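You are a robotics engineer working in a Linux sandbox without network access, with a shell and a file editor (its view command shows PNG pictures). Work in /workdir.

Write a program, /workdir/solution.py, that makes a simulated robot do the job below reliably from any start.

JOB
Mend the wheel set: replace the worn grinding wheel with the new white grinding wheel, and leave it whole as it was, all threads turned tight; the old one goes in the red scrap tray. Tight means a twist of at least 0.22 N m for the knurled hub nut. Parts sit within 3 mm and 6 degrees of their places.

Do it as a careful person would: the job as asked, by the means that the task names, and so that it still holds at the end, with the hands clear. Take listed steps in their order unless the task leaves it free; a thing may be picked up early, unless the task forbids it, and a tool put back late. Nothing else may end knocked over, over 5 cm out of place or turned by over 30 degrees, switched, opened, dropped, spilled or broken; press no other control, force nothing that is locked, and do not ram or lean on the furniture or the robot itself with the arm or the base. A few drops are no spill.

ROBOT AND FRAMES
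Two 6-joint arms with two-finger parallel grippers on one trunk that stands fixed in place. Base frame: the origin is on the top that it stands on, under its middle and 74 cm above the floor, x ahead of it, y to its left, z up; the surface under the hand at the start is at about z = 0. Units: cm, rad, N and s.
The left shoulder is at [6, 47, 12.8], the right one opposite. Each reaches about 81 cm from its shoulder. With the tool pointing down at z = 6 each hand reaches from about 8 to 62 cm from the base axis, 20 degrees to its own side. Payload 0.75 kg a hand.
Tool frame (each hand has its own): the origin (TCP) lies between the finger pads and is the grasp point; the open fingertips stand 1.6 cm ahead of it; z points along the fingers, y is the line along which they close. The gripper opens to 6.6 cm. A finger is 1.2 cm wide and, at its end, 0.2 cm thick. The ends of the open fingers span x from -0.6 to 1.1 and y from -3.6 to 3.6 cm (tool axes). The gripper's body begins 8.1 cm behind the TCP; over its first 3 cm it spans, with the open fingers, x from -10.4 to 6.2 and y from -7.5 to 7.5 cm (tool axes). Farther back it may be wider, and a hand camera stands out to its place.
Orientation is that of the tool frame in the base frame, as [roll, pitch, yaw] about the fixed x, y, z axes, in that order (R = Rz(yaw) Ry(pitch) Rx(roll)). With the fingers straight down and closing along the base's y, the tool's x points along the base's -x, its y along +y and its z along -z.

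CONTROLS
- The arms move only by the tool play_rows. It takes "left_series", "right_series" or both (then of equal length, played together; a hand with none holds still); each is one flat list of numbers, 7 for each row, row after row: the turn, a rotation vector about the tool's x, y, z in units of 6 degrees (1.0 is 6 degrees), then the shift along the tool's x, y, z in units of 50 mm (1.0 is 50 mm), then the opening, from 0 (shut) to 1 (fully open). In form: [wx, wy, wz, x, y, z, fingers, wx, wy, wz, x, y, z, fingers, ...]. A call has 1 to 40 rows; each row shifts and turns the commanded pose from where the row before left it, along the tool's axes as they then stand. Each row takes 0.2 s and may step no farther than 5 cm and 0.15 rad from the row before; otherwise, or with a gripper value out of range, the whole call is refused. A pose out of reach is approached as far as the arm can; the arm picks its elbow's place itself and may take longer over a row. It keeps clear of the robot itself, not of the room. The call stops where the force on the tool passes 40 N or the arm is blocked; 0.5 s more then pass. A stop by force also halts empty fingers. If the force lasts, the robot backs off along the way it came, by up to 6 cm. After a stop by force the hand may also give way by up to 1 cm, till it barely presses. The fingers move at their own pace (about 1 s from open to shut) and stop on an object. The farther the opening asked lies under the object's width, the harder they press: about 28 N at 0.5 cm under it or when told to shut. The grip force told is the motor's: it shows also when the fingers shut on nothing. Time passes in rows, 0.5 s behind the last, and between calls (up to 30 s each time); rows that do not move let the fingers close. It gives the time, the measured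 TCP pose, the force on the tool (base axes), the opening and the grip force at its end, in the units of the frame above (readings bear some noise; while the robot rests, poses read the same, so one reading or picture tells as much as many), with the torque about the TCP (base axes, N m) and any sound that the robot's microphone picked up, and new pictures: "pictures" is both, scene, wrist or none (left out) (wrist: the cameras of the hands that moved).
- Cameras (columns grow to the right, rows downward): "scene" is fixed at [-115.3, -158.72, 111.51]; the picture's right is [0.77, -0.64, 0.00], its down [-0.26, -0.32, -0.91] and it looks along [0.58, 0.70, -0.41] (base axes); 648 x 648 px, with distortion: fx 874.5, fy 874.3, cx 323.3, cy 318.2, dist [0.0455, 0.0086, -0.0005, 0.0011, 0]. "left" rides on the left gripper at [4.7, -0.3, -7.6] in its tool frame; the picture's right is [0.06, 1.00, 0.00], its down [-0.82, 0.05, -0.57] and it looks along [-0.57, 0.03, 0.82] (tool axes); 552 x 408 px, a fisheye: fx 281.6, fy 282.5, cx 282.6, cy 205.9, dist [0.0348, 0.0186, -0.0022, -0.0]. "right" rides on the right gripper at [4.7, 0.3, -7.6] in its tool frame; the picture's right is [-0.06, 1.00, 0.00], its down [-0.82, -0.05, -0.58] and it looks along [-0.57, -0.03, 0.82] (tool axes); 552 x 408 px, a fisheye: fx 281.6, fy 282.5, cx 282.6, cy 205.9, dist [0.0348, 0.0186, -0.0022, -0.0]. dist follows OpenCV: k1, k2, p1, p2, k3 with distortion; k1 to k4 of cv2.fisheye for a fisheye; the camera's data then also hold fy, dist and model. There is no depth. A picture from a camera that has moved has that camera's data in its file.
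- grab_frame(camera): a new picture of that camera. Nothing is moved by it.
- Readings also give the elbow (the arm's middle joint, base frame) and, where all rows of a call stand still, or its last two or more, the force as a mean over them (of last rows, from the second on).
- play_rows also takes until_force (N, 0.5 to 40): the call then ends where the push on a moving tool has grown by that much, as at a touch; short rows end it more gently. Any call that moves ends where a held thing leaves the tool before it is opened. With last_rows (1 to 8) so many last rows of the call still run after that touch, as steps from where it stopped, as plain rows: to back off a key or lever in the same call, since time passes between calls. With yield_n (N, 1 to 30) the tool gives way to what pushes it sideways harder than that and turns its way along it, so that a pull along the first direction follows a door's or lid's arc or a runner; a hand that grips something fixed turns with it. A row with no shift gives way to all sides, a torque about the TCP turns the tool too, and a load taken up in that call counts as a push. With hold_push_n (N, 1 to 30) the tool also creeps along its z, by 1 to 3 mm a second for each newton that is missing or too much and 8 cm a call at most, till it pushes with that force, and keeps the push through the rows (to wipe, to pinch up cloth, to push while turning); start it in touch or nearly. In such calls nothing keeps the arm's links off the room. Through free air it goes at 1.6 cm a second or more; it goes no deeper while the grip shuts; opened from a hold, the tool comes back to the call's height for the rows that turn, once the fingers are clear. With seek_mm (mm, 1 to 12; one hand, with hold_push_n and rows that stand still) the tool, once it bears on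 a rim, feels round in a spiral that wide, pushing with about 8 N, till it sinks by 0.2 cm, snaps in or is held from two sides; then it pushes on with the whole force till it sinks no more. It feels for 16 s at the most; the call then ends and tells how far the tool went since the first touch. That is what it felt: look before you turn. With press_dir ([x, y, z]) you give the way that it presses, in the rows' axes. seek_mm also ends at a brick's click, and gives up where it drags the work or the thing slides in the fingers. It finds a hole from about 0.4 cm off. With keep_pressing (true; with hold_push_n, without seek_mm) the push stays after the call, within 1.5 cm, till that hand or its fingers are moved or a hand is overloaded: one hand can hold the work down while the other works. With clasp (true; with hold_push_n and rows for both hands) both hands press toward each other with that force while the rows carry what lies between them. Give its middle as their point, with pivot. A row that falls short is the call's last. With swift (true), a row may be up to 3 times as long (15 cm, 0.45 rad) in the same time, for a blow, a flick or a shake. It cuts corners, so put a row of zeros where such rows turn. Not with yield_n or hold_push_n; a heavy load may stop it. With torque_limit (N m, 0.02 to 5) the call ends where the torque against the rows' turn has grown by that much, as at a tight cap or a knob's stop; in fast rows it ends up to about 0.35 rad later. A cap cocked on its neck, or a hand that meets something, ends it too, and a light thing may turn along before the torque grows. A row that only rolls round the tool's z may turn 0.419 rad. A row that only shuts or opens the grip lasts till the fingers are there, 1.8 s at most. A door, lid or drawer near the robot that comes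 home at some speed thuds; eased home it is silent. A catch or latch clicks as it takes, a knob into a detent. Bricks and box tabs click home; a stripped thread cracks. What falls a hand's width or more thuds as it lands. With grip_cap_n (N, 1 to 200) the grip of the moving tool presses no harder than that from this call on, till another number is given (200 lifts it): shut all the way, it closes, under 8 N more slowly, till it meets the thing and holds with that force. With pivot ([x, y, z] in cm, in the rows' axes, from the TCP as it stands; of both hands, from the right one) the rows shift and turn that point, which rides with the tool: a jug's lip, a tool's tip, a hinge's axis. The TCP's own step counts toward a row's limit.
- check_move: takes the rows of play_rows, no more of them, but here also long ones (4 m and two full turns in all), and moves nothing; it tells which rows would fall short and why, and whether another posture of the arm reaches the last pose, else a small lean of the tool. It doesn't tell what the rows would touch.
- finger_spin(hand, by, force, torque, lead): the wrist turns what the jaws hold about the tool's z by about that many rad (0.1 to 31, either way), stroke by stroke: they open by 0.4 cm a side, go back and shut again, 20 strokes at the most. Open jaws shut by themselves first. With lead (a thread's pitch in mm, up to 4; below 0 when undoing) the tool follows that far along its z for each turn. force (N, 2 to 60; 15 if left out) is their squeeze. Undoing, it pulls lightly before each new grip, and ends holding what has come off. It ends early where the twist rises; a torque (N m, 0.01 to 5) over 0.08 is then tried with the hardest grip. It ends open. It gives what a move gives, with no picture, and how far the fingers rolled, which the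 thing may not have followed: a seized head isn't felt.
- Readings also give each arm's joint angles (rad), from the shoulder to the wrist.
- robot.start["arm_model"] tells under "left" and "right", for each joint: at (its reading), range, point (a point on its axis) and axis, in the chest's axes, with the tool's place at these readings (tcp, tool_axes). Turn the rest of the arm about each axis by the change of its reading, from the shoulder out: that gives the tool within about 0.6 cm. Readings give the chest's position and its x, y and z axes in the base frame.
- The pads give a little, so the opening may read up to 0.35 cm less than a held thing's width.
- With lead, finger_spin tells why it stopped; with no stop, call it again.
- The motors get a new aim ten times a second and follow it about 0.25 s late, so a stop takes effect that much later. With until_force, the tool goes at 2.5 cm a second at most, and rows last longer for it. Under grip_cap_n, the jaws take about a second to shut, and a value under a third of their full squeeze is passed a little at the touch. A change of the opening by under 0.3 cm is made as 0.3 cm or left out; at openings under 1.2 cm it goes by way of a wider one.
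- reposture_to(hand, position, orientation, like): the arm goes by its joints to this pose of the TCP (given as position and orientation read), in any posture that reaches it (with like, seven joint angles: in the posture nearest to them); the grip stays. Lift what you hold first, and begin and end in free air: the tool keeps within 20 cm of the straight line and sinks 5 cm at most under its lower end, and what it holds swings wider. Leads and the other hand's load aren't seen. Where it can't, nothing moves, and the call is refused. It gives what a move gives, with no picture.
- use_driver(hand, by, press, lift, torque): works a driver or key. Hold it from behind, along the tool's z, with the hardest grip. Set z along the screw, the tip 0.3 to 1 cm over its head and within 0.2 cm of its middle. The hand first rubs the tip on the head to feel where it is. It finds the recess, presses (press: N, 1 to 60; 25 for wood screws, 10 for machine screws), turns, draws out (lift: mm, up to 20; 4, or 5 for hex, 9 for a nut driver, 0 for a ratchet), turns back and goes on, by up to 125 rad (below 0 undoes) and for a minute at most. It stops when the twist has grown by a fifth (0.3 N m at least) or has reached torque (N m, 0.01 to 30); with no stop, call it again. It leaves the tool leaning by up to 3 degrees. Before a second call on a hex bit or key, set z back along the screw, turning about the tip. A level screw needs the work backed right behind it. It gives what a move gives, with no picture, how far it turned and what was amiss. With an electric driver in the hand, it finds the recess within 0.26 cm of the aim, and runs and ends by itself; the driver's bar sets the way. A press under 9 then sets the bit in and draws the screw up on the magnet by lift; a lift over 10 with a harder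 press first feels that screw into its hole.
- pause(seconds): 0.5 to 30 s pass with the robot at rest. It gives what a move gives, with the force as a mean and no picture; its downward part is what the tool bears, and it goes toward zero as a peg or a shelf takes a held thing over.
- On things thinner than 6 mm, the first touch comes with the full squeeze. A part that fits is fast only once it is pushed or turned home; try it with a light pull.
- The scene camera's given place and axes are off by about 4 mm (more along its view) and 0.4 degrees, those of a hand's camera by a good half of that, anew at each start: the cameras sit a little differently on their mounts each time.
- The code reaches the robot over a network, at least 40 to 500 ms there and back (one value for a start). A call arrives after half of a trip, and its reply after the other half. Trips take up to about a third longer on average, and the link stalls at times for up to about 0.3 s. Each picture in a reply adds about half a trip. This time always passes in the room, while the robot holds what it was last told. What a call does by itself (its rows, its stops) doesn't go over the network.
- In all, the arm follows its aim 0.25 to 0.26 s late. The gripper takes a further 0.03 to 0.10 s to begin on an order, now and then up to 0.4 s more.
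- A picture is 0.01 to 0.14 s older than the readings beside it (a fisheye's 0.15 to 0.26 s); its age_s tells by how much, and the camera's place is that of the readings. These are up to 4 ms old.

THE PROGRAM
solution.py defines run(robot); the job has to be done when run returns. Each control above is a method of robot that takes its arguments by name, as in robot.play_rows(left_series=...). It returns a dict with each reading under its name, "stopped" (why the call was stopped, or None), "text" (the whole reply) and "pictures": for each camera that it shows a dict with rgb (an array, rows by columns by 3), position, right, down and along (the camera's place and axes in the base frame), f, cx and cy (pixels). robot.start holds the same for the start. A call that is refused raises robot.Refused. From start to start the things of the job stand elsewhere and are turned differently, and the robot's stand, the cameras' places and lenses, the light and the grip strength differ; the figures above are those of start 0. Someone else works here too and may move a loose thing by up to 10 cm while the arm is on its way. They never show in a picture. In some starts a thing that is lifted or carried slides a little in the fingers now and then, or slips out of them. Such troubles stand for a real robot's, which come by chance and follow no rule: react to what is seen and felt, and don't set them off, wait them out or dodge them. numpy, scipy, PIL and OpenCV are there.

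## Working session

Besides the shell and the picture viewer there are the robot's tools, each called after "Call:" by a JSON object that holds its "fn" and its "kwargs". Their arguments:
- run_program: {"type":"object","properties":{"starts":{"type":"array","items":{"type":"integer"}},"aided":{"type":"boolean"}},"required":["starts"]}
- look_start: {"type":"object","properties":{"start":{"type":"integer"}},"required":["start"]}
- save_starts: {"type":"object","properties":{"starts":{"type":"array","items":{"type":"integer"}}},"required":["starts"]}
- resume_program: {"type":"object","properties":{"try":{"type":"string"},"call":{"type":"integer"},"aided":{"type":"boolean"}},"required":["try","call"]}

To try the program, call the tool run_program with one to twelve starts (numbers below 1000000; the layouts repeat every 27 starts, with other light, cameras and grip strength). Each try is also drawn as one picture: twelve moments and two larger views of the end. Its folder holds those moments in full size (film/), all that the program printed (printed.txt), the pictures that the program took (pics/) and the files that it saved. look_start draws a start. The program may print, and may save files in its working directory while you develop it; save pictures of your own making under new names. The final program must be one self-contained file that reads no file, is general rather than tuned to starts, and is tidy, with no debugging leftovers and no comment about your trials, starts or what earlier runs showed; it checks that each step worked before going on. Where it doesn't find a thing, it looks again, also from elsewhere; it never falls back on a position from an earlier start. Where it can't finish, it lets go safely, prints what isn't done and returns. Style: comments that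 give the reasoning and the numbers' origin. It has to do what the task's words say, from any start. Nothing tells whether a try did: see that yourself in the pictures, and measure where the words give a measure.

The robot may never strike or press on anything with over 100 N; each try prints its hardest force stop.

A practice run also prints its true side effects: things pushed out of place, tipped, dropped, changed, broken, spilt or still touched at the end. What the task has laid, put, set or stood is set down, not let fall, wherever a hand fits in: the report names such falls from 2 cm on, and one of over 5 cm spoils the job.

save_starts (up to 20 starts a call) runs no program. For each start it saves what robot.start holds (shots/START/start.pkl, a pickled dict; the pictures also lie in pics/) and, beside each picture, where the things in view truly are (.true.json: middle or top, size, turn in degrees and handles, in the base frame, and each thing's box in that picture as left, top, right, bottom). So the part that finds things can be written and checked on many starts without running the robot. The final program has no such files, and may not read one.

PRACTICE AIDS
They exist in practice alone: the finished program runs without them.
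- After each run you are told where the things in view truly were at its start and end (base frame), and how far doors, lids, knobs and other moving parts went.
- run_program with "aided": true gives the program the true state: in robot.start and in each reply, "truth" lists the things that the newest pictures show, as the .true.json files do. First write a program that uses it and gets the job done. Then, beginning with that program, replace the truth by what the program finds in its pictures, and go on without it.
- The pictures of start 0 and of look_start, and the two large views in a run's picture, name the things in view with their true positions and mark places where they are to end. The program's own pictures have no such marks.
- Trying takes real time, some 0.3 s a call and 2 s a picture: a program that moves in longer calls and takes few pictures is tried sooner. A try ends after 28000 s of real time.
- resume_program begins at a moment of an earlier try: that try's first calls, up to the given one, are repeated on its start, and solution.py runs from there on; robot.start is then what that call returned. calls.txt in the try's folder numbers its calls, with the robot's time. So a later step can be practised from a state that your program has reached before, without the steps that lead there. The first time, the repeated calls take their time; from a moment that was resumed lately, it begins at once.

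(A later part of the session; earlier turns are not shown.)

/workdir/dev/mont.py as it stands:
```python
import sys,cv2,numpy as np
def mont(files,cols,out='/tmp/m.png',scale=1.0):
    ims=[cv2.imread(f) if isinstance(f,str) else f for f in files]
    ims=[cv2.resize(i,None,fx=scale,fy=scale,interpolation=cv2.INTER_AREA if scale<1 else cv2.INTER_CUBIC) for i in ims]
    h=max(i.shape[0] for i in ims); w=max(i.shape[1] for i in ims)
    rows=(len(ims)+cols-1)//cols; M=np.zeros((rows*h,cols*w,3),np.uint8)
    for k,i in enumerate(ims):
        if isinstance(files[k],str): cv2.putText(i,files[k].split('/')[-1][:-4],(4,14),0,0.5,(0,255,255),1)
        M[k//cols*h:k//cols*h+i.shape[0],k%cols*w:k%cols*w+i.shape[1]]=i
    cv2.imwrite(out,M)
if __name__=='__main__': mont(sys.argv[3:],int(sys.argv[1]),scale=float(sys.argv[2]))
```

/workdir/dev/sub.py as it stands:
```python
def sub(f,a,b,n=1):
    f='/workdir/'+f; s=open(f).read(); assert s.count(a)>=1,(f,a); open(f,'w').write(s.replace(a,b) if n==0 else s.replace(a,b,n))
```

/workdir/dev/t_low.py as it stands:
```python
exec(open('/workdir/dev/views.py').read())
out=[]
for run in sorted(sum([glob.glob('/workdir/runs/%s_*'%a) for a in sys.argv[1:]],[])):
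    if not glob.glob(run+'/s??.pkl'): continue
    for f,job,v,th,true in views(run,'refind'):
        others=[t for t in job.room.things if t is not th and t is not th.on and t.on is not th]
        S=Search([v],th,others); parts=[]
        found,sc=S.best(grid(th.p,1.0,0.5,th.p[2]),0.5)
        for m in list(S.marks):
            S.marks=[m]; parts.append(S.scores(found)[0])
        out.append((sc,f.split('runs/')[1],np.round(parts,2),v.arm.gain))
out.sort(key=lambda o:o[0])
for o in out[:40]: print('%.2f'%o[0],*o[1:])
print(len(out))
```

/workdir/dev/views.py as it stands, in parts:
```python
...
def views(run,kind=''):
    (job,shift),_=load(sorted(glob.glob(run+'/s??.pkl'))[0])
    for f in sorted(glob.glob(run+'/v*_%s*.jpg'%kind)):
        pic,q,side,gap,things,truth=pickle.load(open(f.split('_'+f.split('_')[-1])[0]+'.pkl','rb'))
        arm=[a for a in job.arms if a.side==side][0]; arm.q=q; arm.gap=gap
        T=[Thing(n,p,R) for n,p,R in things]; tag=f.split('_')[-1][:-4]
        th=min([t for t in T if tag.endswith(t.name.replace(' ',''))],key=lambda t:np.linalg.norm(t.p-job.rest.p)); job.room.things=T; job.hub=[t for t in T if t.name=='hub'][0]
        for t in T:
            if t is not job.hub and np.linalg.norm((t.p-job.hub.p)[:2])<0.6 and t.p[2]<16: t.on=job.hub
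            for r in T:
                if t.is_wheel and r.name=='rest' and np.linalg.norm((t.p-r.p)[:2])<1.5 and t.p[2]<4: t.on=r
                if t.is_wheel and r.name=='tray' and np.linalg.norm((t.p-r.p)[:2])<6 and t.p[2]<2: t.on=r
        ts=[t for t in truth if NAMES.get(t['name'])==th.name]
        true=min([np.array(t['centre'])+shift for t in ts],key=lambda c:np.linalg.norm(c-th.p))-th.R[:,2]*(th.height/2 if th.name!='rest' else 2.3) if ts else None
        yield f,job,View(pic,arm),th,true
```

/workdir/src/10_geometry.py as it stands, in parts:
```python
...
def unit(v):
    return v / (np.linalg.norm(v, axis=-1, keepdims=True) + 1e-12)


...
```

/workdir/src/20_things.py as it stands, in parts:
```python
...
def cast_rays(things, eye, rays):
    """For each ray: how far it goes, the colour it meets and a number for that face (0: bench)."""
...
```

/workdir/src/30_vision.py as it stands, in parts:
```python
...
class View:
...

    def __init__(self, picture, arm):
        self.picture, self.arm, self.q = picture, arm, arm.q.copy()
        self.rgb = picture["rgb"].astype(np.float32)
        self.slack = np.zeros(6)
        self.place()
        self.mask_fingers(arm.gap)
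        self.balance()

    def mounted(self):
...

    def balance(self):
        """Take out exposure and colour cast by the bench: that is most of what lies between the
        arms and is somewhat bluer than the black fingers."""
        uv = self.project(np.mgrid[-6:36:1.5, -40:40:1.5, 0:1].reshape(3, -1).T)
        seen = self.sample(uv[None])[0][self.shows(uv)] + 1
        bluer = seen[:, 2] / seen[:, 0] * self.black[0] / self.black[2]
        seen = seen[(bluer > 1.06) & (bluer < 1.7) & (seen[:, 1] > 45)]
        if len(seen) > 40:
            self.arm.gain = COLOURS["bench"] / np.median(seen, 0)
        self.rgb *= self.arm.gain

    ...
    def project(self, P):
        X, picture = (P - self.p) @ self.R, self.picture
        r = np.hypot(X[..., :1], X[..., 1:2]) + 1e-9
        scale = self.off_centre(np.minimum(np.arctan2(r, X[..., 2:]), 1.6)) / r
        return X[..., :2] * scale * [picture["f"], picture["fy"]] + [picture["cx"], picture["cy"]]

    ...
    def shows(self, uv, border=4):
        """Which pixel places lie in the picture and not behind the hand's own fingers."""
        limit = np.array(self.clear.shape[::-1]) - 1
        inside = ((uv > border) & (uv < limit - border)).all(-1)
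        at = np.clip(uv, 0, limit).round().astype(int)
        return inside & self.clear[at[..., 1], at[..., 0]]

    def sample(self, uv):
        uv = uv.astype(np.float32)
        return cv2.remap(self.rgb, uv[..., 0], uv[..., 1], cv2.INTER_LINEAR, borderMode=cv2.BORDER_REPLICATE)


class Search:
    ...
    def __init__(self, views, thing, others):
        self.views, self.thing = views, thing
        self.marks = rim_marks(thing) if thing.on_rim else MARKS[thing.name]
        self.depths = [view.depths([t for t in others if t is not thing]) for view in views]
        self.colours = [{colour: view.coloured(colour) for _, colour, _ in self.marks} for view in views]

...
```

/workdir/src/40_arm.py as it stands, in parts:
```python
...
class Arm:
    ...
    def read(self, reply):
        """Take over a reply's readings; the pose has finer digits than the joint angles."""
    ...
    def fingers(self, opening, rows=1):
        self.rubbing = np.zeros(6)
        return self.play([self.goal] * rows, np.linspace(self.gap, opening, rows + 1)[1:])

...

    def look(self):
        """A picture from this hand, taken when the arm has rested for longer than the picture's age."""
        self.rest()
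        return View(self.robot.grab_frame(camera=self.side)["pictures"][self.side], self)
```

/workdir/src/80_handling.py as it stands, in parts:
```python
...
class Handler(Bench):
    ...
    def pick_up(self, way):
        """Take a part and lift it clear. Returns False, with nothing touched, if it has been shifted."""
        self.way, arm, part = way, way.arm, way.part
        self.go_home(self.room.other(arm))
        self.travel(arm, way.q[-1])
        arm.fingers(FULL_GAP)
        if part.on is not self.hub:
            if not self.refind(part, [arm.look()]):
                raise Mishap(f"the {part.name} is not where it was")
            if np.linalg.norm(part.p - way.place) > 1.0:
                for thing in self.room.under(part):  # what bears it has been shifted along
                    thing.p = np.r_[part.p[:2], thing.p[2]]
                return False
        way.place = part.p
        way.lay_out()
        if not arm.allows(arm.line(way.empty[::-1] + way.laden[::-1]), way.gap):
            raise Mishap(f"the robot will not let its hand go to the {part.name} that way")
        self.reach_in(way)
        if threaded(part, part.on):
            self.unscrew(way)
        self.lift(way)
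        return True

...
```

```bash
cd /workdir; export OMP_NUM_THREADS=1 OPENBLAS_NUM_THREADS=1; python3 dev/t_low.py 036 > /tmp/o; head -14 /tmp/o; python3 dev/mont.py 3 0.8 $(head -6 /tmp/o | awk '{print "runs/"$2}')
```

```text
0.30 036_start32/v24_refindflange.jpg [0.19 0.18 0.8 ] [0.99 1.1  1.18]
0.54 036_start49/v27_refindpinkwheel.jpg [0.5  0.47 0.47 0.79] [1.68 1.47 1.85]
0.57 036_start49/v24_refindpinkwheel.jpg [0.49 0.49 0.52 0.82] [1.68 1.47 1.85]
0.70 036_start46/v08_refindrest.jpg [0.86 0.58 0.68] [1.21 1.25 1.31]
0.70 036_start32/v20_refindspacer.jpg [0.64 0.57 0.93] [1.12 1.21 1.29]
0.73 036_start49/v23_refindspacer.jpg [0.7  0.61 0.92] [1.01 1.01 1.05]
0.74 036_start37/v23_refindspacer.jpg [0.73 0.61 0.91] [1.03 1.11 1.22]
0.75 036_start36/v20_refindspacer.jpg [0.74 0.6  0.92] [1.29 1.44 1.55]
0.75 036_start25/v20_refindspacer.jpg [0.73 0.62 0.93] [1.1  1.13 1.2 ]
0.75 036_start28/v20_refindspacer.jpg [0.71 0.64 0.92] [1.05 1.08 1.08]
0.76 036_start30/v20_refindspacer.jpg [0.74 0.63 0.93] [1.24 1.29 1.38]
0.76 036_start24/v20_refindspacer.jpg [0.76 0.63 0.92] [1.41 1.44 1.45]
0.76 036_start48/v20_refindspacer.jpg [0.75 0.63 0.93] [1.28 1.22 1.16]
0.77 036_start30/v08_refindrest.jpg [0.97 0.67 0.69] [1.24 1.28 1.36]
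```

View /tmp/m.png

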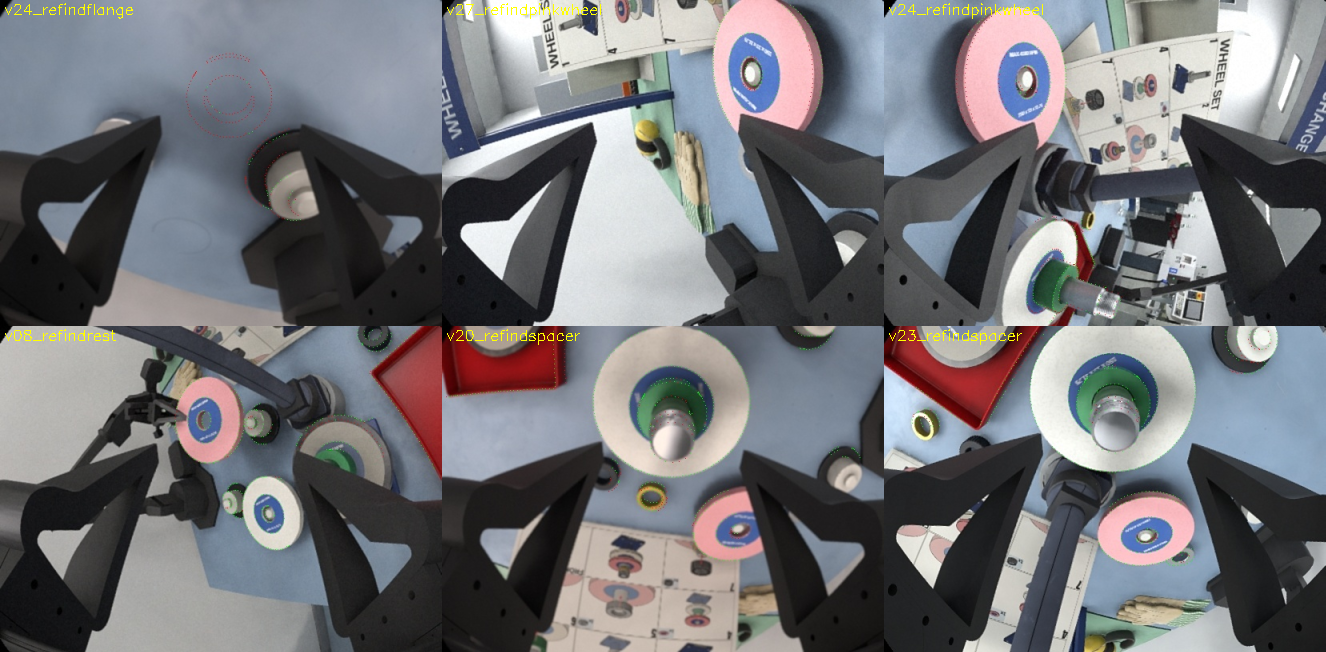

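```bash
cd /workdir; export OMP_NUM_THREADS=1 OPENBLAS_NUM_THREADS=1; cat > /tmp/e.py <<'E'
exec(open('/workdir/dev/sub.py').read())
sub('src/30_vision.py','''    def __init__(self, picture, arm):''','''    def __init__(self, picture, arm, room):''')
sub('src/30_vision.py','''        self.balance()
''','''        self.balance(room)
''')
sub('src/30_vision.py','''    def balance(self):
        """Take out exposure and colour cast by the bench: that is most of what lies between the
        arms and is somewhat bluer than the black fingers."""
        uv = self.project(np.mgrid[-6:36:1.5, -40:40:1.5, 0:1].reshape(3, -1).T)
        seen = self.sample(uv[None])[0][self.shows(uv)] + 1
''','''    def balance(self, room):
        """Take out exposure and colour cast by the bench: that is what shows between the known
        things round the work and is somewhat bluer than the black fingers."""
        P = np.mgrid[-23:24:1.5, -45:46:1.5, 0:1].reshape(3, -1).T + [room.middle[0], 0, 0]
        uv, bare = self.project(P), cast_rays(room.things, self.p, unit(P - self.p))[2] == 0
        seen = self.sample(uv[None])[0][self.shows(uv) & bare] + 1
''')
sub('src/40_arm.py','''    def look(self):''','''    def look(self, room):''')
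sub('src/40_arm.py','''["pictures"][self.side], self)''','''["pictures"][self.side], self, room)''')
E
python3 /tmp/e.py; sed -i 's/arm\.look()/arm.look(self.room)/' src/*.py; grep -n "look(" src/*.py; sed -i 's/View(pic,arm)/View(pic,arm,job.room)/' dev/views.py; grep -ln "View(" dev/*.py;  python3 dev/t_low.py 031 032 036 > /tmp/o; head -24 /tmp/o;
```

```text
src/40_arm.py:218:    def look(self, room):
src/70_survey.py:62:                return [arm.look(self.room)]
src/80_handling.py:87:            if not self.refind(part, [arm.look(self.room)]):
src/80_handling.py:158:            return [arm.look(self.room)]
src/80_handling.py:208:            self.measure_grip(way, [views[0].arm.look(self.room)])
src/80_handling.py:246:        if not self.refind(part, [views[0].arm.look(self.room)], reach=4.0):
dev/dims.py
dev/fitlog.py
dev/t_col.py
dev/views.py
0.00 032_start22/v12_refindspacer.jpg [0. 0. 0.] [1.24 1.28 1.31]
0.05 032_start22/v10_refindspacer.jpg [0.02 0.04 0.12] [1.25 1.26 1.28]
0.32 036_start32/v24_refindflange.jpg [0.21 0.2  0.78] [1.03 1.12 1.21]
0.58 032_start22/v14_refindspacer.jpg [0.48 0.49 0.78] [1.25 1.26 1.29]
0.63 031_start19/v08_refindrest.jpg [0.68 0.59 0.63] [1.21 1.19 1.2 ]
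0.66 032_start22/v11_refindspacer.jpg [0.55 0.68 0.74] [1.41 1.38 1.4 ]
0.66 032_start12/v33_refindcollar.jpg [0.62 0.51 0.94] [0.87 0.9  0.95]
0.67 032_start22/v17_refindspacer.jpg [0.5  0.62 0.9 ] [1.19 1.21 1.25]
0.68 032_start13/v22_refindspacer.jpg [0.64 0.52 0.92] [1.27 1.37 1.47]
0.68 031_start7/v21_refindtray.jpg [0.67 0.69] [0.9  0.96 0.99]
0.68 032_start22/v16_refindspacer.jpg [0.58 0.63 0.86] [1.3  1.32 1.34]
0.69 031_start4/v20_refindspacer.jpg [0.65 0.55 0.92] [1.15 1.17 1.25]
0.69 036_start46/v08_refindrest.jpg [0.84 0.58 0.68] [1.19 1.23 1.29]
0.69 031_start8/v21_refindwhitewheel.jpg [0.65 0.42 0.92 0.92] [0.8  0.91 1.03]
0.69 036_start37/v23_refindspacer.jpg [0.69 0.53 0.91] [0.89 0.96 1.07]
0.70 036_start36/v20_refindspacer.jpg [0.69 0.54 0.91] [1.11 1.22 1.3 ]
0.70 031_start19/v26_refindspacer.jpg [0.67 0.56 0.92] [1.17 1.26 1.34]
0.70 036_start32/v20_refindspacer.jpg [0.64 0.57 0.93] [1.11 1.2  1.28]
0.71 032_start5/v20_refindspacer.jpg [0.68 0.57 0.92] [0.87 0.94 0.99]
0.71 031_start10/v20_refindspacer.jpg [0.71 0.55 0.92] [0.97 1.05 1.16]
0.73 032_start17/v20_refindspacer.jpg [0.71 0.58 0.92] [1.28 1.31 1.36]
0.73 036_start49/v23_refindspacer.jpg [0.69 0.6  0.92] [0.99 1.   1.04]
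0.73 032_start16/v20_refindspacer.jpg [0.71 0.59 0.92] [0.96 1.01 1.06]
0.73 032_start14/v20_refindspacer.jpg [0.67 0.63 0.92] [0.97 1.04 1.13]
```

```bash
cd /workdir; ls; ls src dev; wc -l src/*; cat dev/build.sh; ls runs | tail -15
```

```text
__pycache__
dev
old
pics
runs
shots
solution.py
src
start0
dev:
anal.py
anal2.py
base0.py
base1.py
build.sh
cam0.py
coll0.py
dbg.py
dims.py
exp1.py
exp10.py
exp2.py
exp3.py
exp4.py
exp5.py
exp6.py
exp7.py
exp8.py
exp9.py
exp_common.py
exp_mast.py
feas.py
fitlog.py
kin.py
layouts.py
ld.py
mock.py
mont.py
off.py
r_job.py
r_survey.py
rec.py
servo.py
servo2.py
sub.py
summ.sh
t_clip.py
t_col.py
t_elbow.py
t_grip.py
t_low.py
t_map.py
t_mast.py
t_mast2.py
t_plan.py
t_rim.py
t_ring.py
t_servo.py
t_sites.py
t_supp.py
t_surv.py
t_why.py
t_worn.py
views.py
vis1.py
why.py
x_rim.py

src:
10_geometry.py
20_things.py
30_vision.py
40_arm.py
50_room.py
60_ways.py
70_survey.py
80_handling.py
90_job.py
   201 src/10_geometry.py
   183 src/20_things.py
   273 src/30_vision.py
   221 src/40_arm.py
   135 src/50_room.py
   321 src/60_ways.py
   182 src/70_survey.py
   305 src/80_handling.py
   171 src/90_job.py
  1992 total
#!/bin/sh
# usage: build.sh [extra files]
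cd /workdir; cat src/*.py "$@" > solution.py; python3 -m py_compile solution.py
033_start22
034_start22
035_start22
036_start24
036_start25
036_start28
036_start30
036_start32
036_start33
036_start36
036_start37
036_start39
036_start46
036_start48
036_start49
```

```bash
cd /workdir; cat src/10_geometry* src/20_things* src/30_vision*
```

```text
import itertools

import numpy as np
import cv2
from scipy.spatial.transform import Rotation

UP = np.array([0.0, 0.0, 1.0])


class Trouble(Exception):
    """The job can't go on."""


class Mishap(Trouble):
    """A step went wrong in a way that is worth another attempt."""


# ---------------------------------------------------------------- geometry

def about(axis, angle):
    """Rotation matrices about a coordinate axis (0, 1, 2), for one angle or an array of them."""
    R, i, j = np.zeros(np.shape(angle) + (3, 3)), (axis + 1) % 3, (axis + 2) % 3
    R[..., axis, axis], R[..., i, i], R[..., j, j] = 1, np.cos(angle), np.cos(angle)
    R[..., j, i], R[..., i, j] = np.sin(angle), -np.sin(angle)
    return R


def from_rotvec(vector):
    return Rotation.from_rotvec(vector).as_matrix()


def to_rotvec(matrix):
    return Rotation.from_matrix(matrix).as_rotvec()


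def unit(v):
    return v / (np.linalg.norm(v, axis=-1, keepdims=True) + 1e-12)


def wrap(angle):
    return (angle + np.pi) % (2 * np.pi) - np.pi


def heading(angle):
    return np.array([np.cos(angle), np.sin(angle), 0.0])


def axes(z, x):
    """The frame with this z axis whose x axis is as near to `x` as can be."""
    z = unit(np.asarray(z, float))
    x = unit(x - z * np.dot(x, z))
    return np.column_stack([x, np.cross(z, x), z])


def between(poses, step=1.5, turn=0.08):
    """Poses (position, rotation) along straight lines through the given ones, as two arrays."""
    ps, Rs = [poses[0][0]], [poses[0][1]]
    for (p0, R0), (p1, R1) in zip(poses, poses[1:]):
        w = to_rotvec(R0.T @ R1)
        n = max(1, int(np.ceil(max(np.linalg.norm(p1 - p0) / step, np.linalg.norm(w) / turn))))
        for t in np.arange(1, n + 1) / n:
            ps.append(p0 + t * (p1 - p0))
            Rs.append(R0 @ from_rotvec(t * w))
    return np.array(ps), np.array(Rs)


# ---------------------------------------------------------------- kinematics

# Link vectors in cm with all joints at zero, worked out from robot.start["arm_model"].
UPPER_ARM, FOREARM, HAND = np.array([5.95, 0.0, 30.0]), 30.0, 19.98
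PINCH = 5.8  # from the TCP to the middle of a wheel held by its rim; the fingers then lap it by 3.3 cm

# What the readings of an arm get wrong, with the spread expected of each figure: the zeros of
# the six joints (the wrist's make up the stated 2 to 6 degrees), the base's place and lean,
# and the hand camera's place and turn on its mount (stated as about 2 mm and 0.2 degrees).
ERROR_SPREAD = np.r_[np.radians([0.8, 0.8, 0.8, 3, 3, 3]), [0.5] * 3, np.radians([0.6] * 2),
                     [0.25] * 3, np.radians([0.25] * 3)]


class Chain:
    """Kinematics of one arm. With `error` at zero it is the model that the readings follow."""

    def __init__(self, side, start):
        model = start["arm_model"][side]
        self.sign = np.sign(model["axis"][0][2])
        self.shoulder = np.add(model["point"][1], start["chest position"])
        self.limits = np.delete(model["range"], 2, axis=0).T
        self.error = np.zeros(len(ERROR_SPREAD))

    def base(self):
        return self.shoulder + self.error[6:9], from_rotvec(np.r_[self.error[9:11], 0.0])

    def links(self, q):
        """Orientations of the six links, then the places of shoulder, elbow, wrist and TCP."""
        q = np.asarray(q) + self.error[:6]
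        shoulder, R = self.base()
        turns = []
        for j, axis in enumerate((2, 1, 1, 2, 1, 2)):
            R = R @ about(axis, q[..., j] * (self.sign if axis == 2 else 1))
            turns.append(R)
        elbow = shoulder + turns[1] @ UPPER_ARM
        wrist = elbow + FOREARM * turns[2][..., 2]
        return turns, shoulder + 0 * elbow, elbow, wrist, wrist + HAND * R[..., 2]

    def pose(self, q):
        turns, _, _, _, tcp = self.links(q)
        return tcp, turns[5]

    def jacobian(self, q):
        """Motion of the TCP (cm) and turn of the tool (rad) per radian of each joint."""
        turns, shoulder, elbow, wrist, tcp = self.links(q)
        ax = np.stack([R[..., 1] if j in (1, 2, 4) else self.sign * R[..., 2]
                       for j, R in enumerate(turns)], -2)
        at = np.stack([shoulder, shoulder, elbow, wrist, wrist, wrist], -2)
        return np.cross(ax, tcp[..., None, :] - at), ax

    def torques(self, q, weight):
        """The torques (N m) on the joints from the arm's own weight, and from a wheel's in the fingers."""
        turns, (shift, turn) = self.links(q)[0], self.jacobian(q)
        # Mass times lever (kg m) of all that a joint carries; estimates that only have to fit the sag.
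        hand = 0.08 * turns[5][..., 2]
        fore = hand + 0.45 * turns[2][..., 2]
        upper = fore + turns[1] @ [0.15, 0, 0.75]
        own = (np.cross(np.stack([upper, upper, fore, hand, hand, hand], -2), -9.81 * UP) * turn).sum(-1)
        return own, -weight / 100 * (shift + np.cross(turn, PINCH * turns[5][..., None, :, 2]))[..., 2]

    def solve(self, p, R, bend):
        """Elbow-up joint angles for poses, the wrist bent to the side `bend` (+1 or -1).

        NaN where out of reach; the limits are left to `margin`."""
        shoulder, lean = self.base()
        R = lean.T @ R
        d = (p - shoulder) @ lean - HAND * R[..., 2]
        upper, span = np.linalg.norm(UPPER_ARM), np.linalg.norm(d, axis=-1)
        span = np.where((span < upper + FOREARM - 0.1) & (span > 5), span, np.nan)
        yaw = np.arctan2(d[..., 1], d[..., 0])
        line = np.arctan2(np.hypot(d[..., 0], d[..., 1]), d[..., 2])
        lift = (line - np.arccos((upper ** 2 + span ** 2 - FOREARM ** 2) / (2 * upper * span))
                - np.arctan2(UPPER_ARM[0], UPPER_ARM[2]))
        fore = line + np.arccos((FOREARM ** 2 + span ** 2 - upper ** 2) / (2 * FOREARM * span))
        M = np.swapaxes(about(2, yaw) @ about(1, np.nan_to_num(fore)), -1, -2) @ R
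        roll = np.arctan2(bend * M[..., 1, 2], bend * M[..., 0, 2])
        spin = np.arctan2(bend * M[..., 2, 1], -bend * M[..., 2, 0])
        pitch = bend * np.arccos(np.clip(M[..., 2, 2], -1, 1))
        q = np.stack([self.sign * yaw, lift, fore - lift, self.sign * roll, pitch, self.sign * spin], -1)
        return wrap(q - self.error[:6])

    def margin(self, q):
        """How far (rad) the joints are from their ends; below zero also where there is no solution."""
        return np.nan_to_num(np.minimum(q - self.limits[0], self.limits[1] - q), nan=-1.0).min(-1)


BODY_SPHERES = 21  # so many of the hand's spheres, the last ones, are not on the fingers


def hand_spheres(gap):
    """The hand as spheres (x, y, z, radius) in the tool frame, the fingers `gap` cm apart.

    The rail and the bracket on -x have the stated spans; the fingers' taper is as the
    other hand's camera sees it."""
    finger = [(0.25, 0.2, 1.2, 0.45), (0.2, 0.7, -0.4, 0.8), (0.9, 1.2, -2.5, 1.1), (-0.9, 1.2, -2.5, 1.1),
              (2.0, 1.6, -5.0, 1.3), (-2.0, 1.6, -5.0, 1.3), (1.2, 1.6, -7.0, 1.3), (-1.2, 1.6, -7.0, 1.3)]
    spheres = [(x, s * (gap / 2 + y), z, r) for s in (-1, 1) for x, y, z, r in finger]
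    spheres += [(x, y, z, 0.3) for x in (-2, 2) for y in (-7.2, -4.5, 4.5, 7.2) for z in (-8.4, -10.2)]
    spheres += [(4.5, 0, -9, 1.8), (0, 0, -12, 3), (0, 0, -16, 3.3), (-5, 0, -13, 2), (-8.3, 0, -13, 2.9)]
    return np.array(spheres)


def arm_spheres(chain, q, hand):
    """Centres (poses, spheres, 3) and radii of the spheres on the hand, upper arm and forearm."""
    turns, shoulder, elbow, wrist, tcp = chain.links(np.atleast_2d(q))
    on_hand = tcp[:, None] + hand[:, :3] @ np.swapaxes(turns[5], 1, 2)
    on_arm = [shoulder + length * turns[1][..., 2] for length in (6, 12, 18, 24, 30)]
    on_arm += [elbow + t * (wrist - elbow) for t in np.linspace(0, 1, 6)]
    radii = [3.5, 3, 3, 3, 3, 3.6, 3.1, 3.1, 3.1, 3.1, 3.8]
    return np.concatenate([on_hand, np.stack(on_arm, 1)], 1), np.r_[hand[:, 3], radii]


def box_distance(excess):
    """Signed distance to a box or cylinder from how far a point lies beyond each of its half sizes."""
    return np.linalg.norm(np.maximum(excess, 0), axis=-1) + np.minimum(excess.max(-1), 0)


def rod_distance(P, a, b, radius):
    v = np.subtract(b, a)
    t = np.clip((P - a) @ v / (v @ v), 0, 1)
    return np.linalg.norm(P - a - t[..., None] * v, axis=-1) - radius


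def sphere_gaps(P, radii, Q, other_radii):
    return (np.linalg.norm(P[:, :, None] - Q[:, None], axis=-1) - other_radii).min(2) - radii


def base_distance(P, shoulder):
    """Distance to an arm's base: a cone round its plate and motor, the shoulder and the box behind it."""
    X = P - shoulder * [1, 1, 0]
    radial = np.hypot(X[..., 0], X[..., 1])
    cone = radial - np.interp(X[..., 2], (1.5, 9.0), (10.5, 6.5))
    return np.min([box_distance(np.stack([0.88 * cone, X[..., 2] - 9.0], -1)),
                   box_distance(np.stack([radial - 5.5, X[..., 2] - 16.0], -1)),
                   box_distance(np.abs(X - [-14, 0, 0]) - [6.5, 5.5, 6.0])], 0)


# ---------------------------------------------------------------- the things

# Colours (RGB) of upward faces in even light, on a scale where the bench has the first one.
COLOURS = {"bench": (140, 165, 195), "pink": (270, 198, 210), "label": (76, 110, 190),
           "white": (262, 267, 266), "black": (62, 64, 69), "brass": (192, 166, 80),
           "steel": (184, 189, 197), "green": (68, 140, 96), "tan": (172, 174, 170),
           "soot": (88, 90, 93), "faded": (112, 130, 164), "blue": (25, 45, 100),
           "red": (140, 27, 31), "grey": (130, 130, 128), "paper": (215, 210, 200)}


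def disc(radius, foot, top, colour, bore=0.0):
    return ("disc", (radius, bore), foot, top, colour)


def block(half_x, half_y, foot, top, colour):
    return ("block", (half_x, half_y), foot, top, colour)


def wheel_shape(colour):
    """150 x 13 x 31.75 mm, as printed on the wheels' labels."""
    return [disc(7.5, 0, 1.3, colour, 1.7), disc(3.97, 1.3, 1.31, "label", 1.7)]


# Sizes in cm as measured in pictures, each thing from the middle of its foot and with the piece that
# is gripped first. The leaflet's block is larger than its sheet, since it is placed less exactly.
SHAPES = {
    "hub": [block(6, 6, 0, 1.05, "blue"), disc(2.4, 1.05, 5.9, "blue"), disc(2.9, 5.9, 6.9, "steel"),
            disc(1.52, 6.9, 14.9, "steel"), disc(1.3, 14.9, 16.65, "steel")],
    "worn wheel": [disc(7.5, 0, 1.3, "soot", 1.7), disc(6.85, 1.3, 1.305, "tan", 1.7),
                   disc(3.97, 1.3, 1.31, "faded", 1.7)],
    "white wheel": wheel_shape("white"), "pink wheel": wheel_shape("pink"),
    "spacer": [disc(2.9, 0, 2.5, "green", 1.7)], "flange": [disc(2.9, 0, 1.6, "steel", 1.7)],
    "collar": [disc(2.25, 0, 1.5, "brass", 1.7)], "nut": [disc(2.48, 0, 2.0, "black", 1.4)],
    "rest": [disc(2.8, 0.63, 3.4, "white"), disc(4.5, 0, 0.63, "black"), disc(1.2, 3.4, 4.3, "white")],
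    "tray": [block(10, 11, 0, 3, "red")],
    "leaflet": [block(1.5, 22, 0, 32, "paper")],
    "mast foot": [disc(5.0, 0, 4.3, "grey"), disc(4.0, 4.3, 11, "blue")], "mast": [disc(3.0, 0, 52, "blue")],
}

# Height of each part's foot on the hub: the hub's shoulder plus the parts under it.
SEATS = {"worn wheel": 6.9, "white wheel": 6.9, "spacer": 8.2, "pink wheel": 10.7, "flange": 12.0,
         "collar": 13.6, "nut": 15.15}
SPINDLE_TIP, SPINDLE_STEP = 16.65, 14.6  # under the step a bore has only 0.6 mm of play
ON_REST, IN_TRAY = 3.4, 0.4  # heights of a wheel's foot there


def circle(radius, z, count=16):
    t = np.linspace(0, 2 * np.pi, count, endpoint=False)
    return np.column_stack([radius * np.cos(t), radius * np.sin(t), z + 0 * t])


def rectangle(half_x, half_y, z):
    points = circle(1, z, 24)
    points[:, :2] *= [half_x, half_y] / np.abs(points[:, :2]).max(1, keepdims=True)
    return points


def sheet(ys, zs, x=0.0):
    return np.array([(x, y, z) for y in ys for z in zs])


def wheel_marks(colour):
    return [(circle(7.0, 1.3), colour, True), (circle(4.6, 1.3), colour, True),
            (circle(3.5, 1.3), "label", True), (circle(8.5, 0.65), colour, False)]


def ring_marks(name):
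    _, (radius, bore), _, top, colour = SHAPES[name][0]
    return [(circle(0.7 * radius + 0.3 * bore, top), colour, True), (circle(0.3 * radius + 0.7 * bore, top), colour, True),
            (circle(radius + 1.0, top / 2), colour, False)]


def rim_marks(ring):
    """For a ring that stands on its rim, and so may show either face or neither."""
    colour = ring.pieces[0][4]
    return [(circle(ring.radius + out, z), colour, out < 0)
            for out in (-0.3, 0.5) for z in (-out, ring.height + out)]


# How a thing is recognised: groups of points on and around it that must, or must not, have a colour.
MARKS = {
    "pink wheel": wheel_marks("pink"), "white wheel": wheel_marks("white"),
    "worn wheel": [(circle(7.2, 1.3), "soot", True), (circle(6.2, 1.3), "tan", True),
                   (circle(4.6, 1.3), "tan", True), (circle(3.4, 1.3), "faded", True)],
    **{name: ring_marks(name) for name in ("spacer", "flange", "collar", "nut")},
    "rest": [(circle(2.1, 3.4), "white", True), (circle(3.9, 0.63), "black", True),
             (circle(5.4, 0), "black", False)],
    "tray": [(rectangle(9.2, 10.2, 2.5), "red", True), (rectangle(11.3, 12.3, 1.5), "red", False)],
    "leaflet": [(sheet((-20, 20), np.arange(2, 30, 3)), "paper", True),
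                (sheet(np.arange(-18, 19, 3), (1.0, 29.5)), "paper", True),
                (sheet((-22.5, 22.5), np.arange(1, 14, 2)), "paper", False),
                (sheet(np.arange(-18, 19, 3), (-0.8,), -1.3), "paper", False)],
}


class Thing:
    """A thing of known shape, its pose, and what it is `on` (None: the bench)."""

    def __init__(self, name, p, R=None, on=None):
        self.name, self.pieces, self.on = name, SHAPES[name], on
        self.p, self.R = np.array(p, float), np.eye(3) if R is None else R
        self.radius, self.height = self.pieces[0][1][0], self.pieces[0][3]
        self.is_wheel = name.endswith("wheel")
        self.outlined = name not in ("leaflet", "mast", "mast foot")  # those shapes are only rough

    @property
    def on_rim(self):
        return abs(self.R[2, 2]) < 0.1

    def distance(self, P):
        X = (P - self.p) @ self.R
        radial = np.hypot(X[..., 0], X[..., 1])[..., None]
        found = []
        for kind, size, foot, top, _ in self.pieces:
            across = radial - size[0] if kind == "disc" else np.abs(X[..., :2]) - size
            if self.name == "tray":  # only its walls, 0.5 cm thick, stand in the way
                across = np.abs(box_distance(across)[..., None] + 0.25) - 0.25
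            along = np.abs(X[..., 2:] - (foot + top) / 2) - (top - foot) / 2
            found.append(box_distance(np.concatenate([across, along], -1)))
        return np.min(found, 0)

    def outline(self, eye, step):
        """Points on all edges that `eye` might see, and the edges' directions (own frame)."""
        eye = (eye - self.p) @ self.R
        points, tangents = [], []

        def line(a, b):
            count = int(np.linalg.norm(b - a) / step)
< truncated lines 332-383 >
... COLOURS[name])  # sides get less light
    return depth, colour, face


# ---------------------------------------------------------------- pictures

# The hull of one finger in the tool frame (x, y beyond its inner tip, z).
FINGER_HULL = np.array([(-0.6, 0, 1.7), (0.7, 0, 1.7), (0.7, 0.3, 1.7), (3.4, 0.4, -4.8), (3.4, 2.9, -4.8),
                        (-3, 0.4, -5.5), (-3, 2.9, -5.5), (-2.4, 0.5, -8), (-2.4, 3, -8), (2, 3, -7)])


def tint(colour):
    """A colour without its brightness; the offset keeps the grain of dark pixels out of it."""
    return unit(colour + 12.0)


def likeness(colour, expected):
    return np.exp(-np.square(tint(colour) - tint(expected)).sum(-1) / 0.04)


def camera_axes(picture):
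    left, _, right = np.linalg.svd(np.column_stack([picture[k] for k in ("right", "down", "along")]))
    return left @ right


class View:
    """A picture from a hand. Its camera stands where the arm's calibrated chain puts it, plus a
    `slack` (shift and turn) of its own."""

    def __init__(self, picture, arm, room):
        self.picture, self.arm, self.q = picture, arm, arm.q.copy()
        self.rgb = picture["rgb"].astype(np.float32)
        self.slack = np.zeros(6)
        self.place()
        self.mask_fingers(arm.gap)
        self.balance(room)

    def mounted(self):
        p, R = self.arm.chain.pose(self.q)
        error = self.arm.chain.error
        return p + R @ (self.arm.camera_p + error[11:14]), R @ from_rotvec(error[14:]) @ self.arm.camera_R

    def place(self):
        p, R = self.mounted()
        self.p, self.R = p + self.slack[:3], from_rotvec(self.slack[3:]) @ R

    def error_jacobian(self):
        """How the camera shifts and turns with each of the arm's error figures."""
        error, columns = self.arm.chain.error, []
        p, R = self.mounted()
        for i in range(len(error)):
            error[i] += 1e-4
            p1, R1 = self.mounted()
            error[i] -= 1e-4
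            columns.append(np.r_[p1 - p, to_rotvec(R1 @ R.T)] / 1e-4)
        return np.array(columns).T

    def mask_fingers(self, gap):
        p, R = self.arm.chain.pose(self.q)
        mask = np.zeros(self.rgb.shape[:2], np.uint8)
        for side in (-1, 1):
            hull = (FINGER_HULL + [0, gap / 2, 0]) * [1, side, 1]
            points = np.array([a + t * (b - a) for a in hull for b in hull for t in (0, 0.25, 0.5)])
            cv2.fillConvexPoly(mask, cv2.convexHull(self.project(points @ R.T + p).astype(np.int32)), 1)
        self.clear = cv2.dilate(mask, np.ones((17, 17), np.uint8)) == 0
        fingers = self.rgb[mask > 0]
        self.black = fingers[fingers.max(1) <= max(70, np.percentile(fingers.max(1), 20))].mean(0) + 1e-3

    def balance(self, room):
        """Take out exposure and colour cast by the bench: that is what shows between the known
        things round the work and is somewhat bluer than the black fingers."""
        P = np.mgrid[-23:24:1.5, -45:46:1.5, 0:1].reshape(3, -1).T + [room.middle[0], 0, 0]
        uv, bare = self.project(P), cast_rays(room.things, self.p, unit(P - self.p))[2] == 0
        seen = self.sample(uv[None])[0][self.shows(uv) & bare] + 1
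        bluer = seen[:, 2] / seen[:, 0] * self.black[0] / self.black[2]
        seen = seen[(bluer > 1.06) & (bluer < 1.7) & (seen[:, 1] > 45)]
        if len(seen) > 40:
            self.arm.gain = COLOURS["bench"] / np.median(seen, 0)
        self.rgb *= self.arm.gain

    def off_centre(self, angle):
        """The fisheye's distance from the picture's centre, in focal lengths, for an angle off its axis."""
        return angle * np.polyval(np.r_[self.picture["dist"][::-1], 1], angle * angle)

    def project(self, P):
        X, picture = (P - self.p) @ self.R, self.picture
        r = np.hypot(X[..., :1], X[..., 1:2]) + 1e-9
        scale = self.off_centre(np.minimum(np.arctan2(r, X[..., 2:]), 1.6)) / r
        return X[..., :2] * scale * [picture["f"], picture["fy"]] + [picture["cx"], picture["cy"]]

    def depths(self, things):
        """How far each pixel's ray goes till it meets one of the things, for every fourth pixel."""
        picture, angles = self.picture, np.linspace(0, 1.6, 80)
        v, u = np.mgrid[2:self.rgb.shape[0] + 2:4, 2:self.rgb.shape[1] + 2:4]
        x, y = (u - picture["cx"]) / picture["f"], (v - picture["cy"]) / picture["fy"]
        r = np.hypot(x, y) + 1e-9
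        angle = np.interp(r, self.off_centre(angles), angles)
        rays = np.stack([x / r * np.sin(angle), y / r * np.sin(angle), np.cos(angle)], -1) @ self.R.T
        return cast_rays(things, self.p, rays.reshape(-1, 3))[0].reshape(u.shape)

    def coloured(self, name):
        """How much each pixel has a named colour, from 0 to 1; shade and shine are allowed for."""
        expected = np.array(COLOURS[name], np.float32)
        # A channel that the camera has clipped may well have been as bright as expected.
        seen = np.where(self.picture["rgb"] > 248, np.maximum(self.rgb, expected), self.rgb)
        seen = cv2.GaussianBlur(seen, (0, 0), 0.8)
        spread = 0.065 + 0.33 * np.linalg.norm(tint(expected) - tint(0 * expected))  # strong colours vary more
        brighter = np.log((seen.mean(2) + 20) / (expected.mean() + 20))
        off = (np.square((tint(seen) - tint(expected)) / spread).sum(2)
               + np.square(brighter / (1.0 if name in ("steel", "brass", "red") else 0.65)))
        return 1 / (1 + off ** 2)

    def shows(self, uv, border=4):
        """Which pixel places lie in the picture and not behind the hand's own fingers."""
        limit = np.array(self.clear.shape[::-1]) - 1
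        inside = ((uv > border) & (uv < limit - border)).all(-1)
        at = np.clip(uv, 0, limit).round().astype(int)
        return inside & self.clear[at[..., 1], at[..., 0]]

    def sample(self, uv):
        uv = uv.astype(np.float32)
        return cv2.remap(self.rgb, uv[..., 0], uv[..., 1], cv2.INTER_LINEAR, borderMode=cv2.BORDER_REPLICATE)


class Search:
    """Looks for a thing in some views by its marks; marks that the `others` hide don't count."""

    def __init__(self, views, thing, others):
        self.views, self.thing = views, thing
        self.marks = rim_marks(thing) if thing.on_rim else MARKS[thing.name]
        self.depths = [view.depths([t for t in others if t is not thing]) for view in views]
        self.colours = [{colour: view.coloured(colour) for _, colour, _ in self.marks} for view in views]

    def scores(self, trials):
        """From 0 to 1 for each trial (x, y, z, further turn about the vertical)."""
        trials = np.atleast_2d(trials)
        turns, total = about(2, trials[:, 3]) @ self.thing.R, 1.0
        for points, colour, wanted in self.marks:
            P = trials[:, None, :3] + points @ np.swapaxes(turns, 1, 2)
            good = seen = 0
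            for view, depths, colours in zip(self.views, self.depths, self.colours):
                uv = view.project(P)
                shown = view.shows(uv)
                u, v = np.moveaxis((uv * shown[..., None]).round().astype(int), -1, 0)
                shown &= np.linalg.norm(P - view.p, axis=-1) < depths[v // 4, u // 4] + 1.5
                like = colours[colour][v, u]
                good, seen = good + (shown * (like if wanted else 1 - like)).sum(1), seen + shown.sum(1)
            total = total * good / np.maximum(seen, 0.5 * len(points))  # half of a group has to be in view
        return total ** (1 / len(self.marks))

    def best(self, trials, step, turn=0.0):
        """The best of trials that lie `step` and `turn` apart, refined between them, and its score."""
        for _ in range(4):
            scores = self.scores(trials)
            # The score has a flat top, so take the middle of that.
            found = trials[scores.argmax()]
            near = (np.abs(trials - found) <= [1.01 * step, 1.01 * step, 0.01, 1.01 * turn]).all(1)
            found = trials[near & (scores >= scores.max() - 0.01)].mean(0)
            step, turn = step / 2, turn / 2
            trials = found + np.mgrid[-2:3, -2:3, 0:1, -2:3].reshape(4, -1).T * [step, step, 0, turn]
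            trials = np.unique(trials, axis=0)
        return found, scores.max()


class Edges:
    """The edges of the things that a view should show, with the colours on their two sides."""

    def __init__(self, view, things, spacing=4.0):
        self.view = view
        pixel, rows = 1 / view.picture["f"], []
        for i, thing in enumerate(things):
            if thing.outlined:
                own, along = thing.outline(view.p, spacing * pixel * np.linalg.norm(thing.p - view.p))
                rows.append(np.column_stack([own, own @ thing.R.T + thing.p, along @ thing.R.T,
                                             np.full(len(own), i)]))
        rows = np.vstack(rows)
        rows = rows[view.shows(view.project(rows[:, 3:6]))]
        rays = unit(rows[:, 3:6] - view.p)
        across = unit(np.cross(rays, rows[:, 6:9]))
        depth = cast_rays(things, view.p, rays)[0]
        (_, a, face_a), (_, b, face_b), (_, _, wide_a), (_, _, wide_b) = (
            cast_rays(things, view.p, rays + across * pixel * k) for k in (0.7, -0.7, 2.5, -2.5))
        # Keep edges that nothing hides and that have 2.5 pixels of one face on either side.
        keep = ((depth > np.linalg.norm(rows[:, 3:6] - view.p, axis=1) - 0.15) & (face_a != face_b)
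                & (face_a == wide_a) & (face_b == wide_b))
        rows, self.a, self.b = rows[keep], a[keep], b[keep]
        self.own, self.P, self.thing = rows[:, :3], rows[:, 3:6], rows[:, 9].astype(int)
        self.uv = view.project(self.P)
        along = unit(view.project(self.P + 0.01 * rows[:, 6:9]) - self.uv)
        self.normal = along[:, ::-1] * [1, -1]
        outward = view.project(self.P + 0.01 * across[keep]) - self.uv
        self.normal *= np.sign((outward * self.normal).sum(1))[:, None]
        self.target, self.score = self.uv, np.zeros(len(rows))
        self.miss = self.weight = self.score

    def match(self, reach):
        """Find each edge in the picture within `reach` pixels along its normal."""
        if not len(self.uv):
            return
        s = np.arange(-reach - 3, reach + 3.01, 0.5)
        line = self.uv[:, None] + s[:, None] * self.normal[:, None]
        sideways = self.normal[:, None, ::-1] * [1, -1]
        colours = np.mean([self.view.sample(line + k * sideways) for k in (-1.2, 0, 1.2)], 0)
        a = (colours[:, 9:-3] + colours[:, 8:-4] + colours[:, 7:-5]) / 3
        b = (colours[:, 3:-9] + colours[:, 4:-8] + colours[:, 5:-7]) / 3
        step, s = np.linalg.norm(a - b, axis=2), s[6:-6]
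        like_a = likeness(colours[:, 11:-1], self.a[:, None])
        like_b = likeness(colours[:, 1:-11], self.b[:, None])
        sense = np.maximum((unit(a - b) * unit(self.a - self.b)[:, None]).sum(2), 0)
        contrast = np.tanh(step / (0.06 * np.linalg.norm(a + b, axis=2) + 5))
        score = contrast * (0.25 + 0.75 * sense) * (0.3 * (like_a + like_b) + 0.4 * like_a * like_b)
        peak = np.pad((step[:, 1:-1] >= step[:, :-2]) & (step[:, 1:-1] > step[:, 2:]), ((0, 0), (1, 1)))
        j = np.clip((score * peak * np.exp(-0.5 * (s / reach) ** 2)).argmax(1), 1, len(s) - 2)
        i = np.arange(len(j))
        before, at, after = step[i, j - 1], step[i, j], step[i, j + 1]
        offset = s[j] + 0.25 * np.clip((before - after) / np.minimum(before - 2 * at + after, -1e-6), -1, 1)
        self.target = self.uv + offset[:, None] * self.normal
        self.score = (score * peak)[i, j]


def adjust(views, things, loose=(), slack=(0.03, 0.001), arms=(), reaches=(6, 4, 3, 2), edges=None):
    """Fit poses so that the things' edges fall on those in the pictures (robust Gauss-Newton).

    loose: (things that move as one, spreads of their shift and turn), one entry for each group.
    slack: spreads (cm, rad) of each hand camera's own shift and turn.
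    arms: the arms whose error figures are fitted too.
    edges: matches to begin with. Returns the matches of each view."""
    first_view, first_arm = 6 * len(loose), 6 * (len(loose) + len(views))
    count = len(ERROR_SPREAD)
    spreads = np.concatenate([spread for _, spread in loose] + [np.repeat(slack, 3)] * len(views)
                             + [ERROR_SPREAD] * len(arms))
    stiffness = 1 / np.maximum(spreads, 1e-6) ** 2
    moved = np.zeros(first_view)
    for reach in reaches:
        if edges is None or reach is not reaches[0]:
            edges = [Edges(view, things) for view in views]
            for found in edges:
                found.match(reach)
        by_error = [view.error_jacobian() if view.arm in arms else None for view in views]
        for _ in range(4):
            H = np.diag(stiffness)
            g = -stiffness * np.concatenate([moved] + [view.slack for view in views]
                                            + [arm.chain.error for arm in arms])
            places, turns = np.array([t.p for t in things]), np.array([t.R for t in things])
            for k, (view, found) in enumerate(zip(views, edges)):
                P = places[found.thing] + np.einsum("nij,nj->ni", turns[found.thing], found.own)
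                uv = view.project(P)
                G = np.stack([((view.project(P + 0.01 * e) - uv) * found.normal).sum(1) / 0.01
                              for e in np.eye(3)], 1)
                found.miss = ((found.target - uv) * found.normal).sum(1)
                found.weight = found.score * (found.score > 0.12) / (1 + (found.miss / (0.3 * reach)) ** 2) ** 2
                J = np.zeros((len(P), len(g)))
                for i, (group, _) in enumerate(loose):
                    of = np.isin(found.thing, [things.index(t) for t in group])
                    J[of, 6 * i:6 * i + 6] = np.hstack([G, np.cross(P - group[0].p, G)])[of]
                camera = -np.hstack([G, np.cross(P - view.p, G)])
                J[:, first_view + 6 * k:first_view + 6 * k + 6] = camera
                if by_error[k] is not None:
                    at = first_arm + count * arms.index(view.arm)
                    J[:, at:at + count] = camera @ by_error[k]
                # Neighbouring edge points share their errors, so each counts as good to a pixel only.
                H += J.T @ (J * found.weight[:, None])
                g += J.T @ (found.miss * found.weight)
            step = np.linalg.solve(H, g)
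            moved += step[:first_view]
            for i, (group, _) in enumerate(loose):
                pivot, turn = group[0].p, from_rotvec(step[6 * i + 3:6 * i + 6])
                for thing in group:
                    thing.p, thing.R = pivot + turn @ (thing.p - pivot) + step[6 * i:6 * i + 3], turn @ thing.R
            for i, arm in enumerate(arms):
                arm.chain.error += step[first_arm + count * i:first_arm + count * (i + 1)]
            for k, view in enumerate(views):
                view.slack += step[first_view + 6 * k:first_view + 6 * k + 6]
                view.place()
    return edges
```

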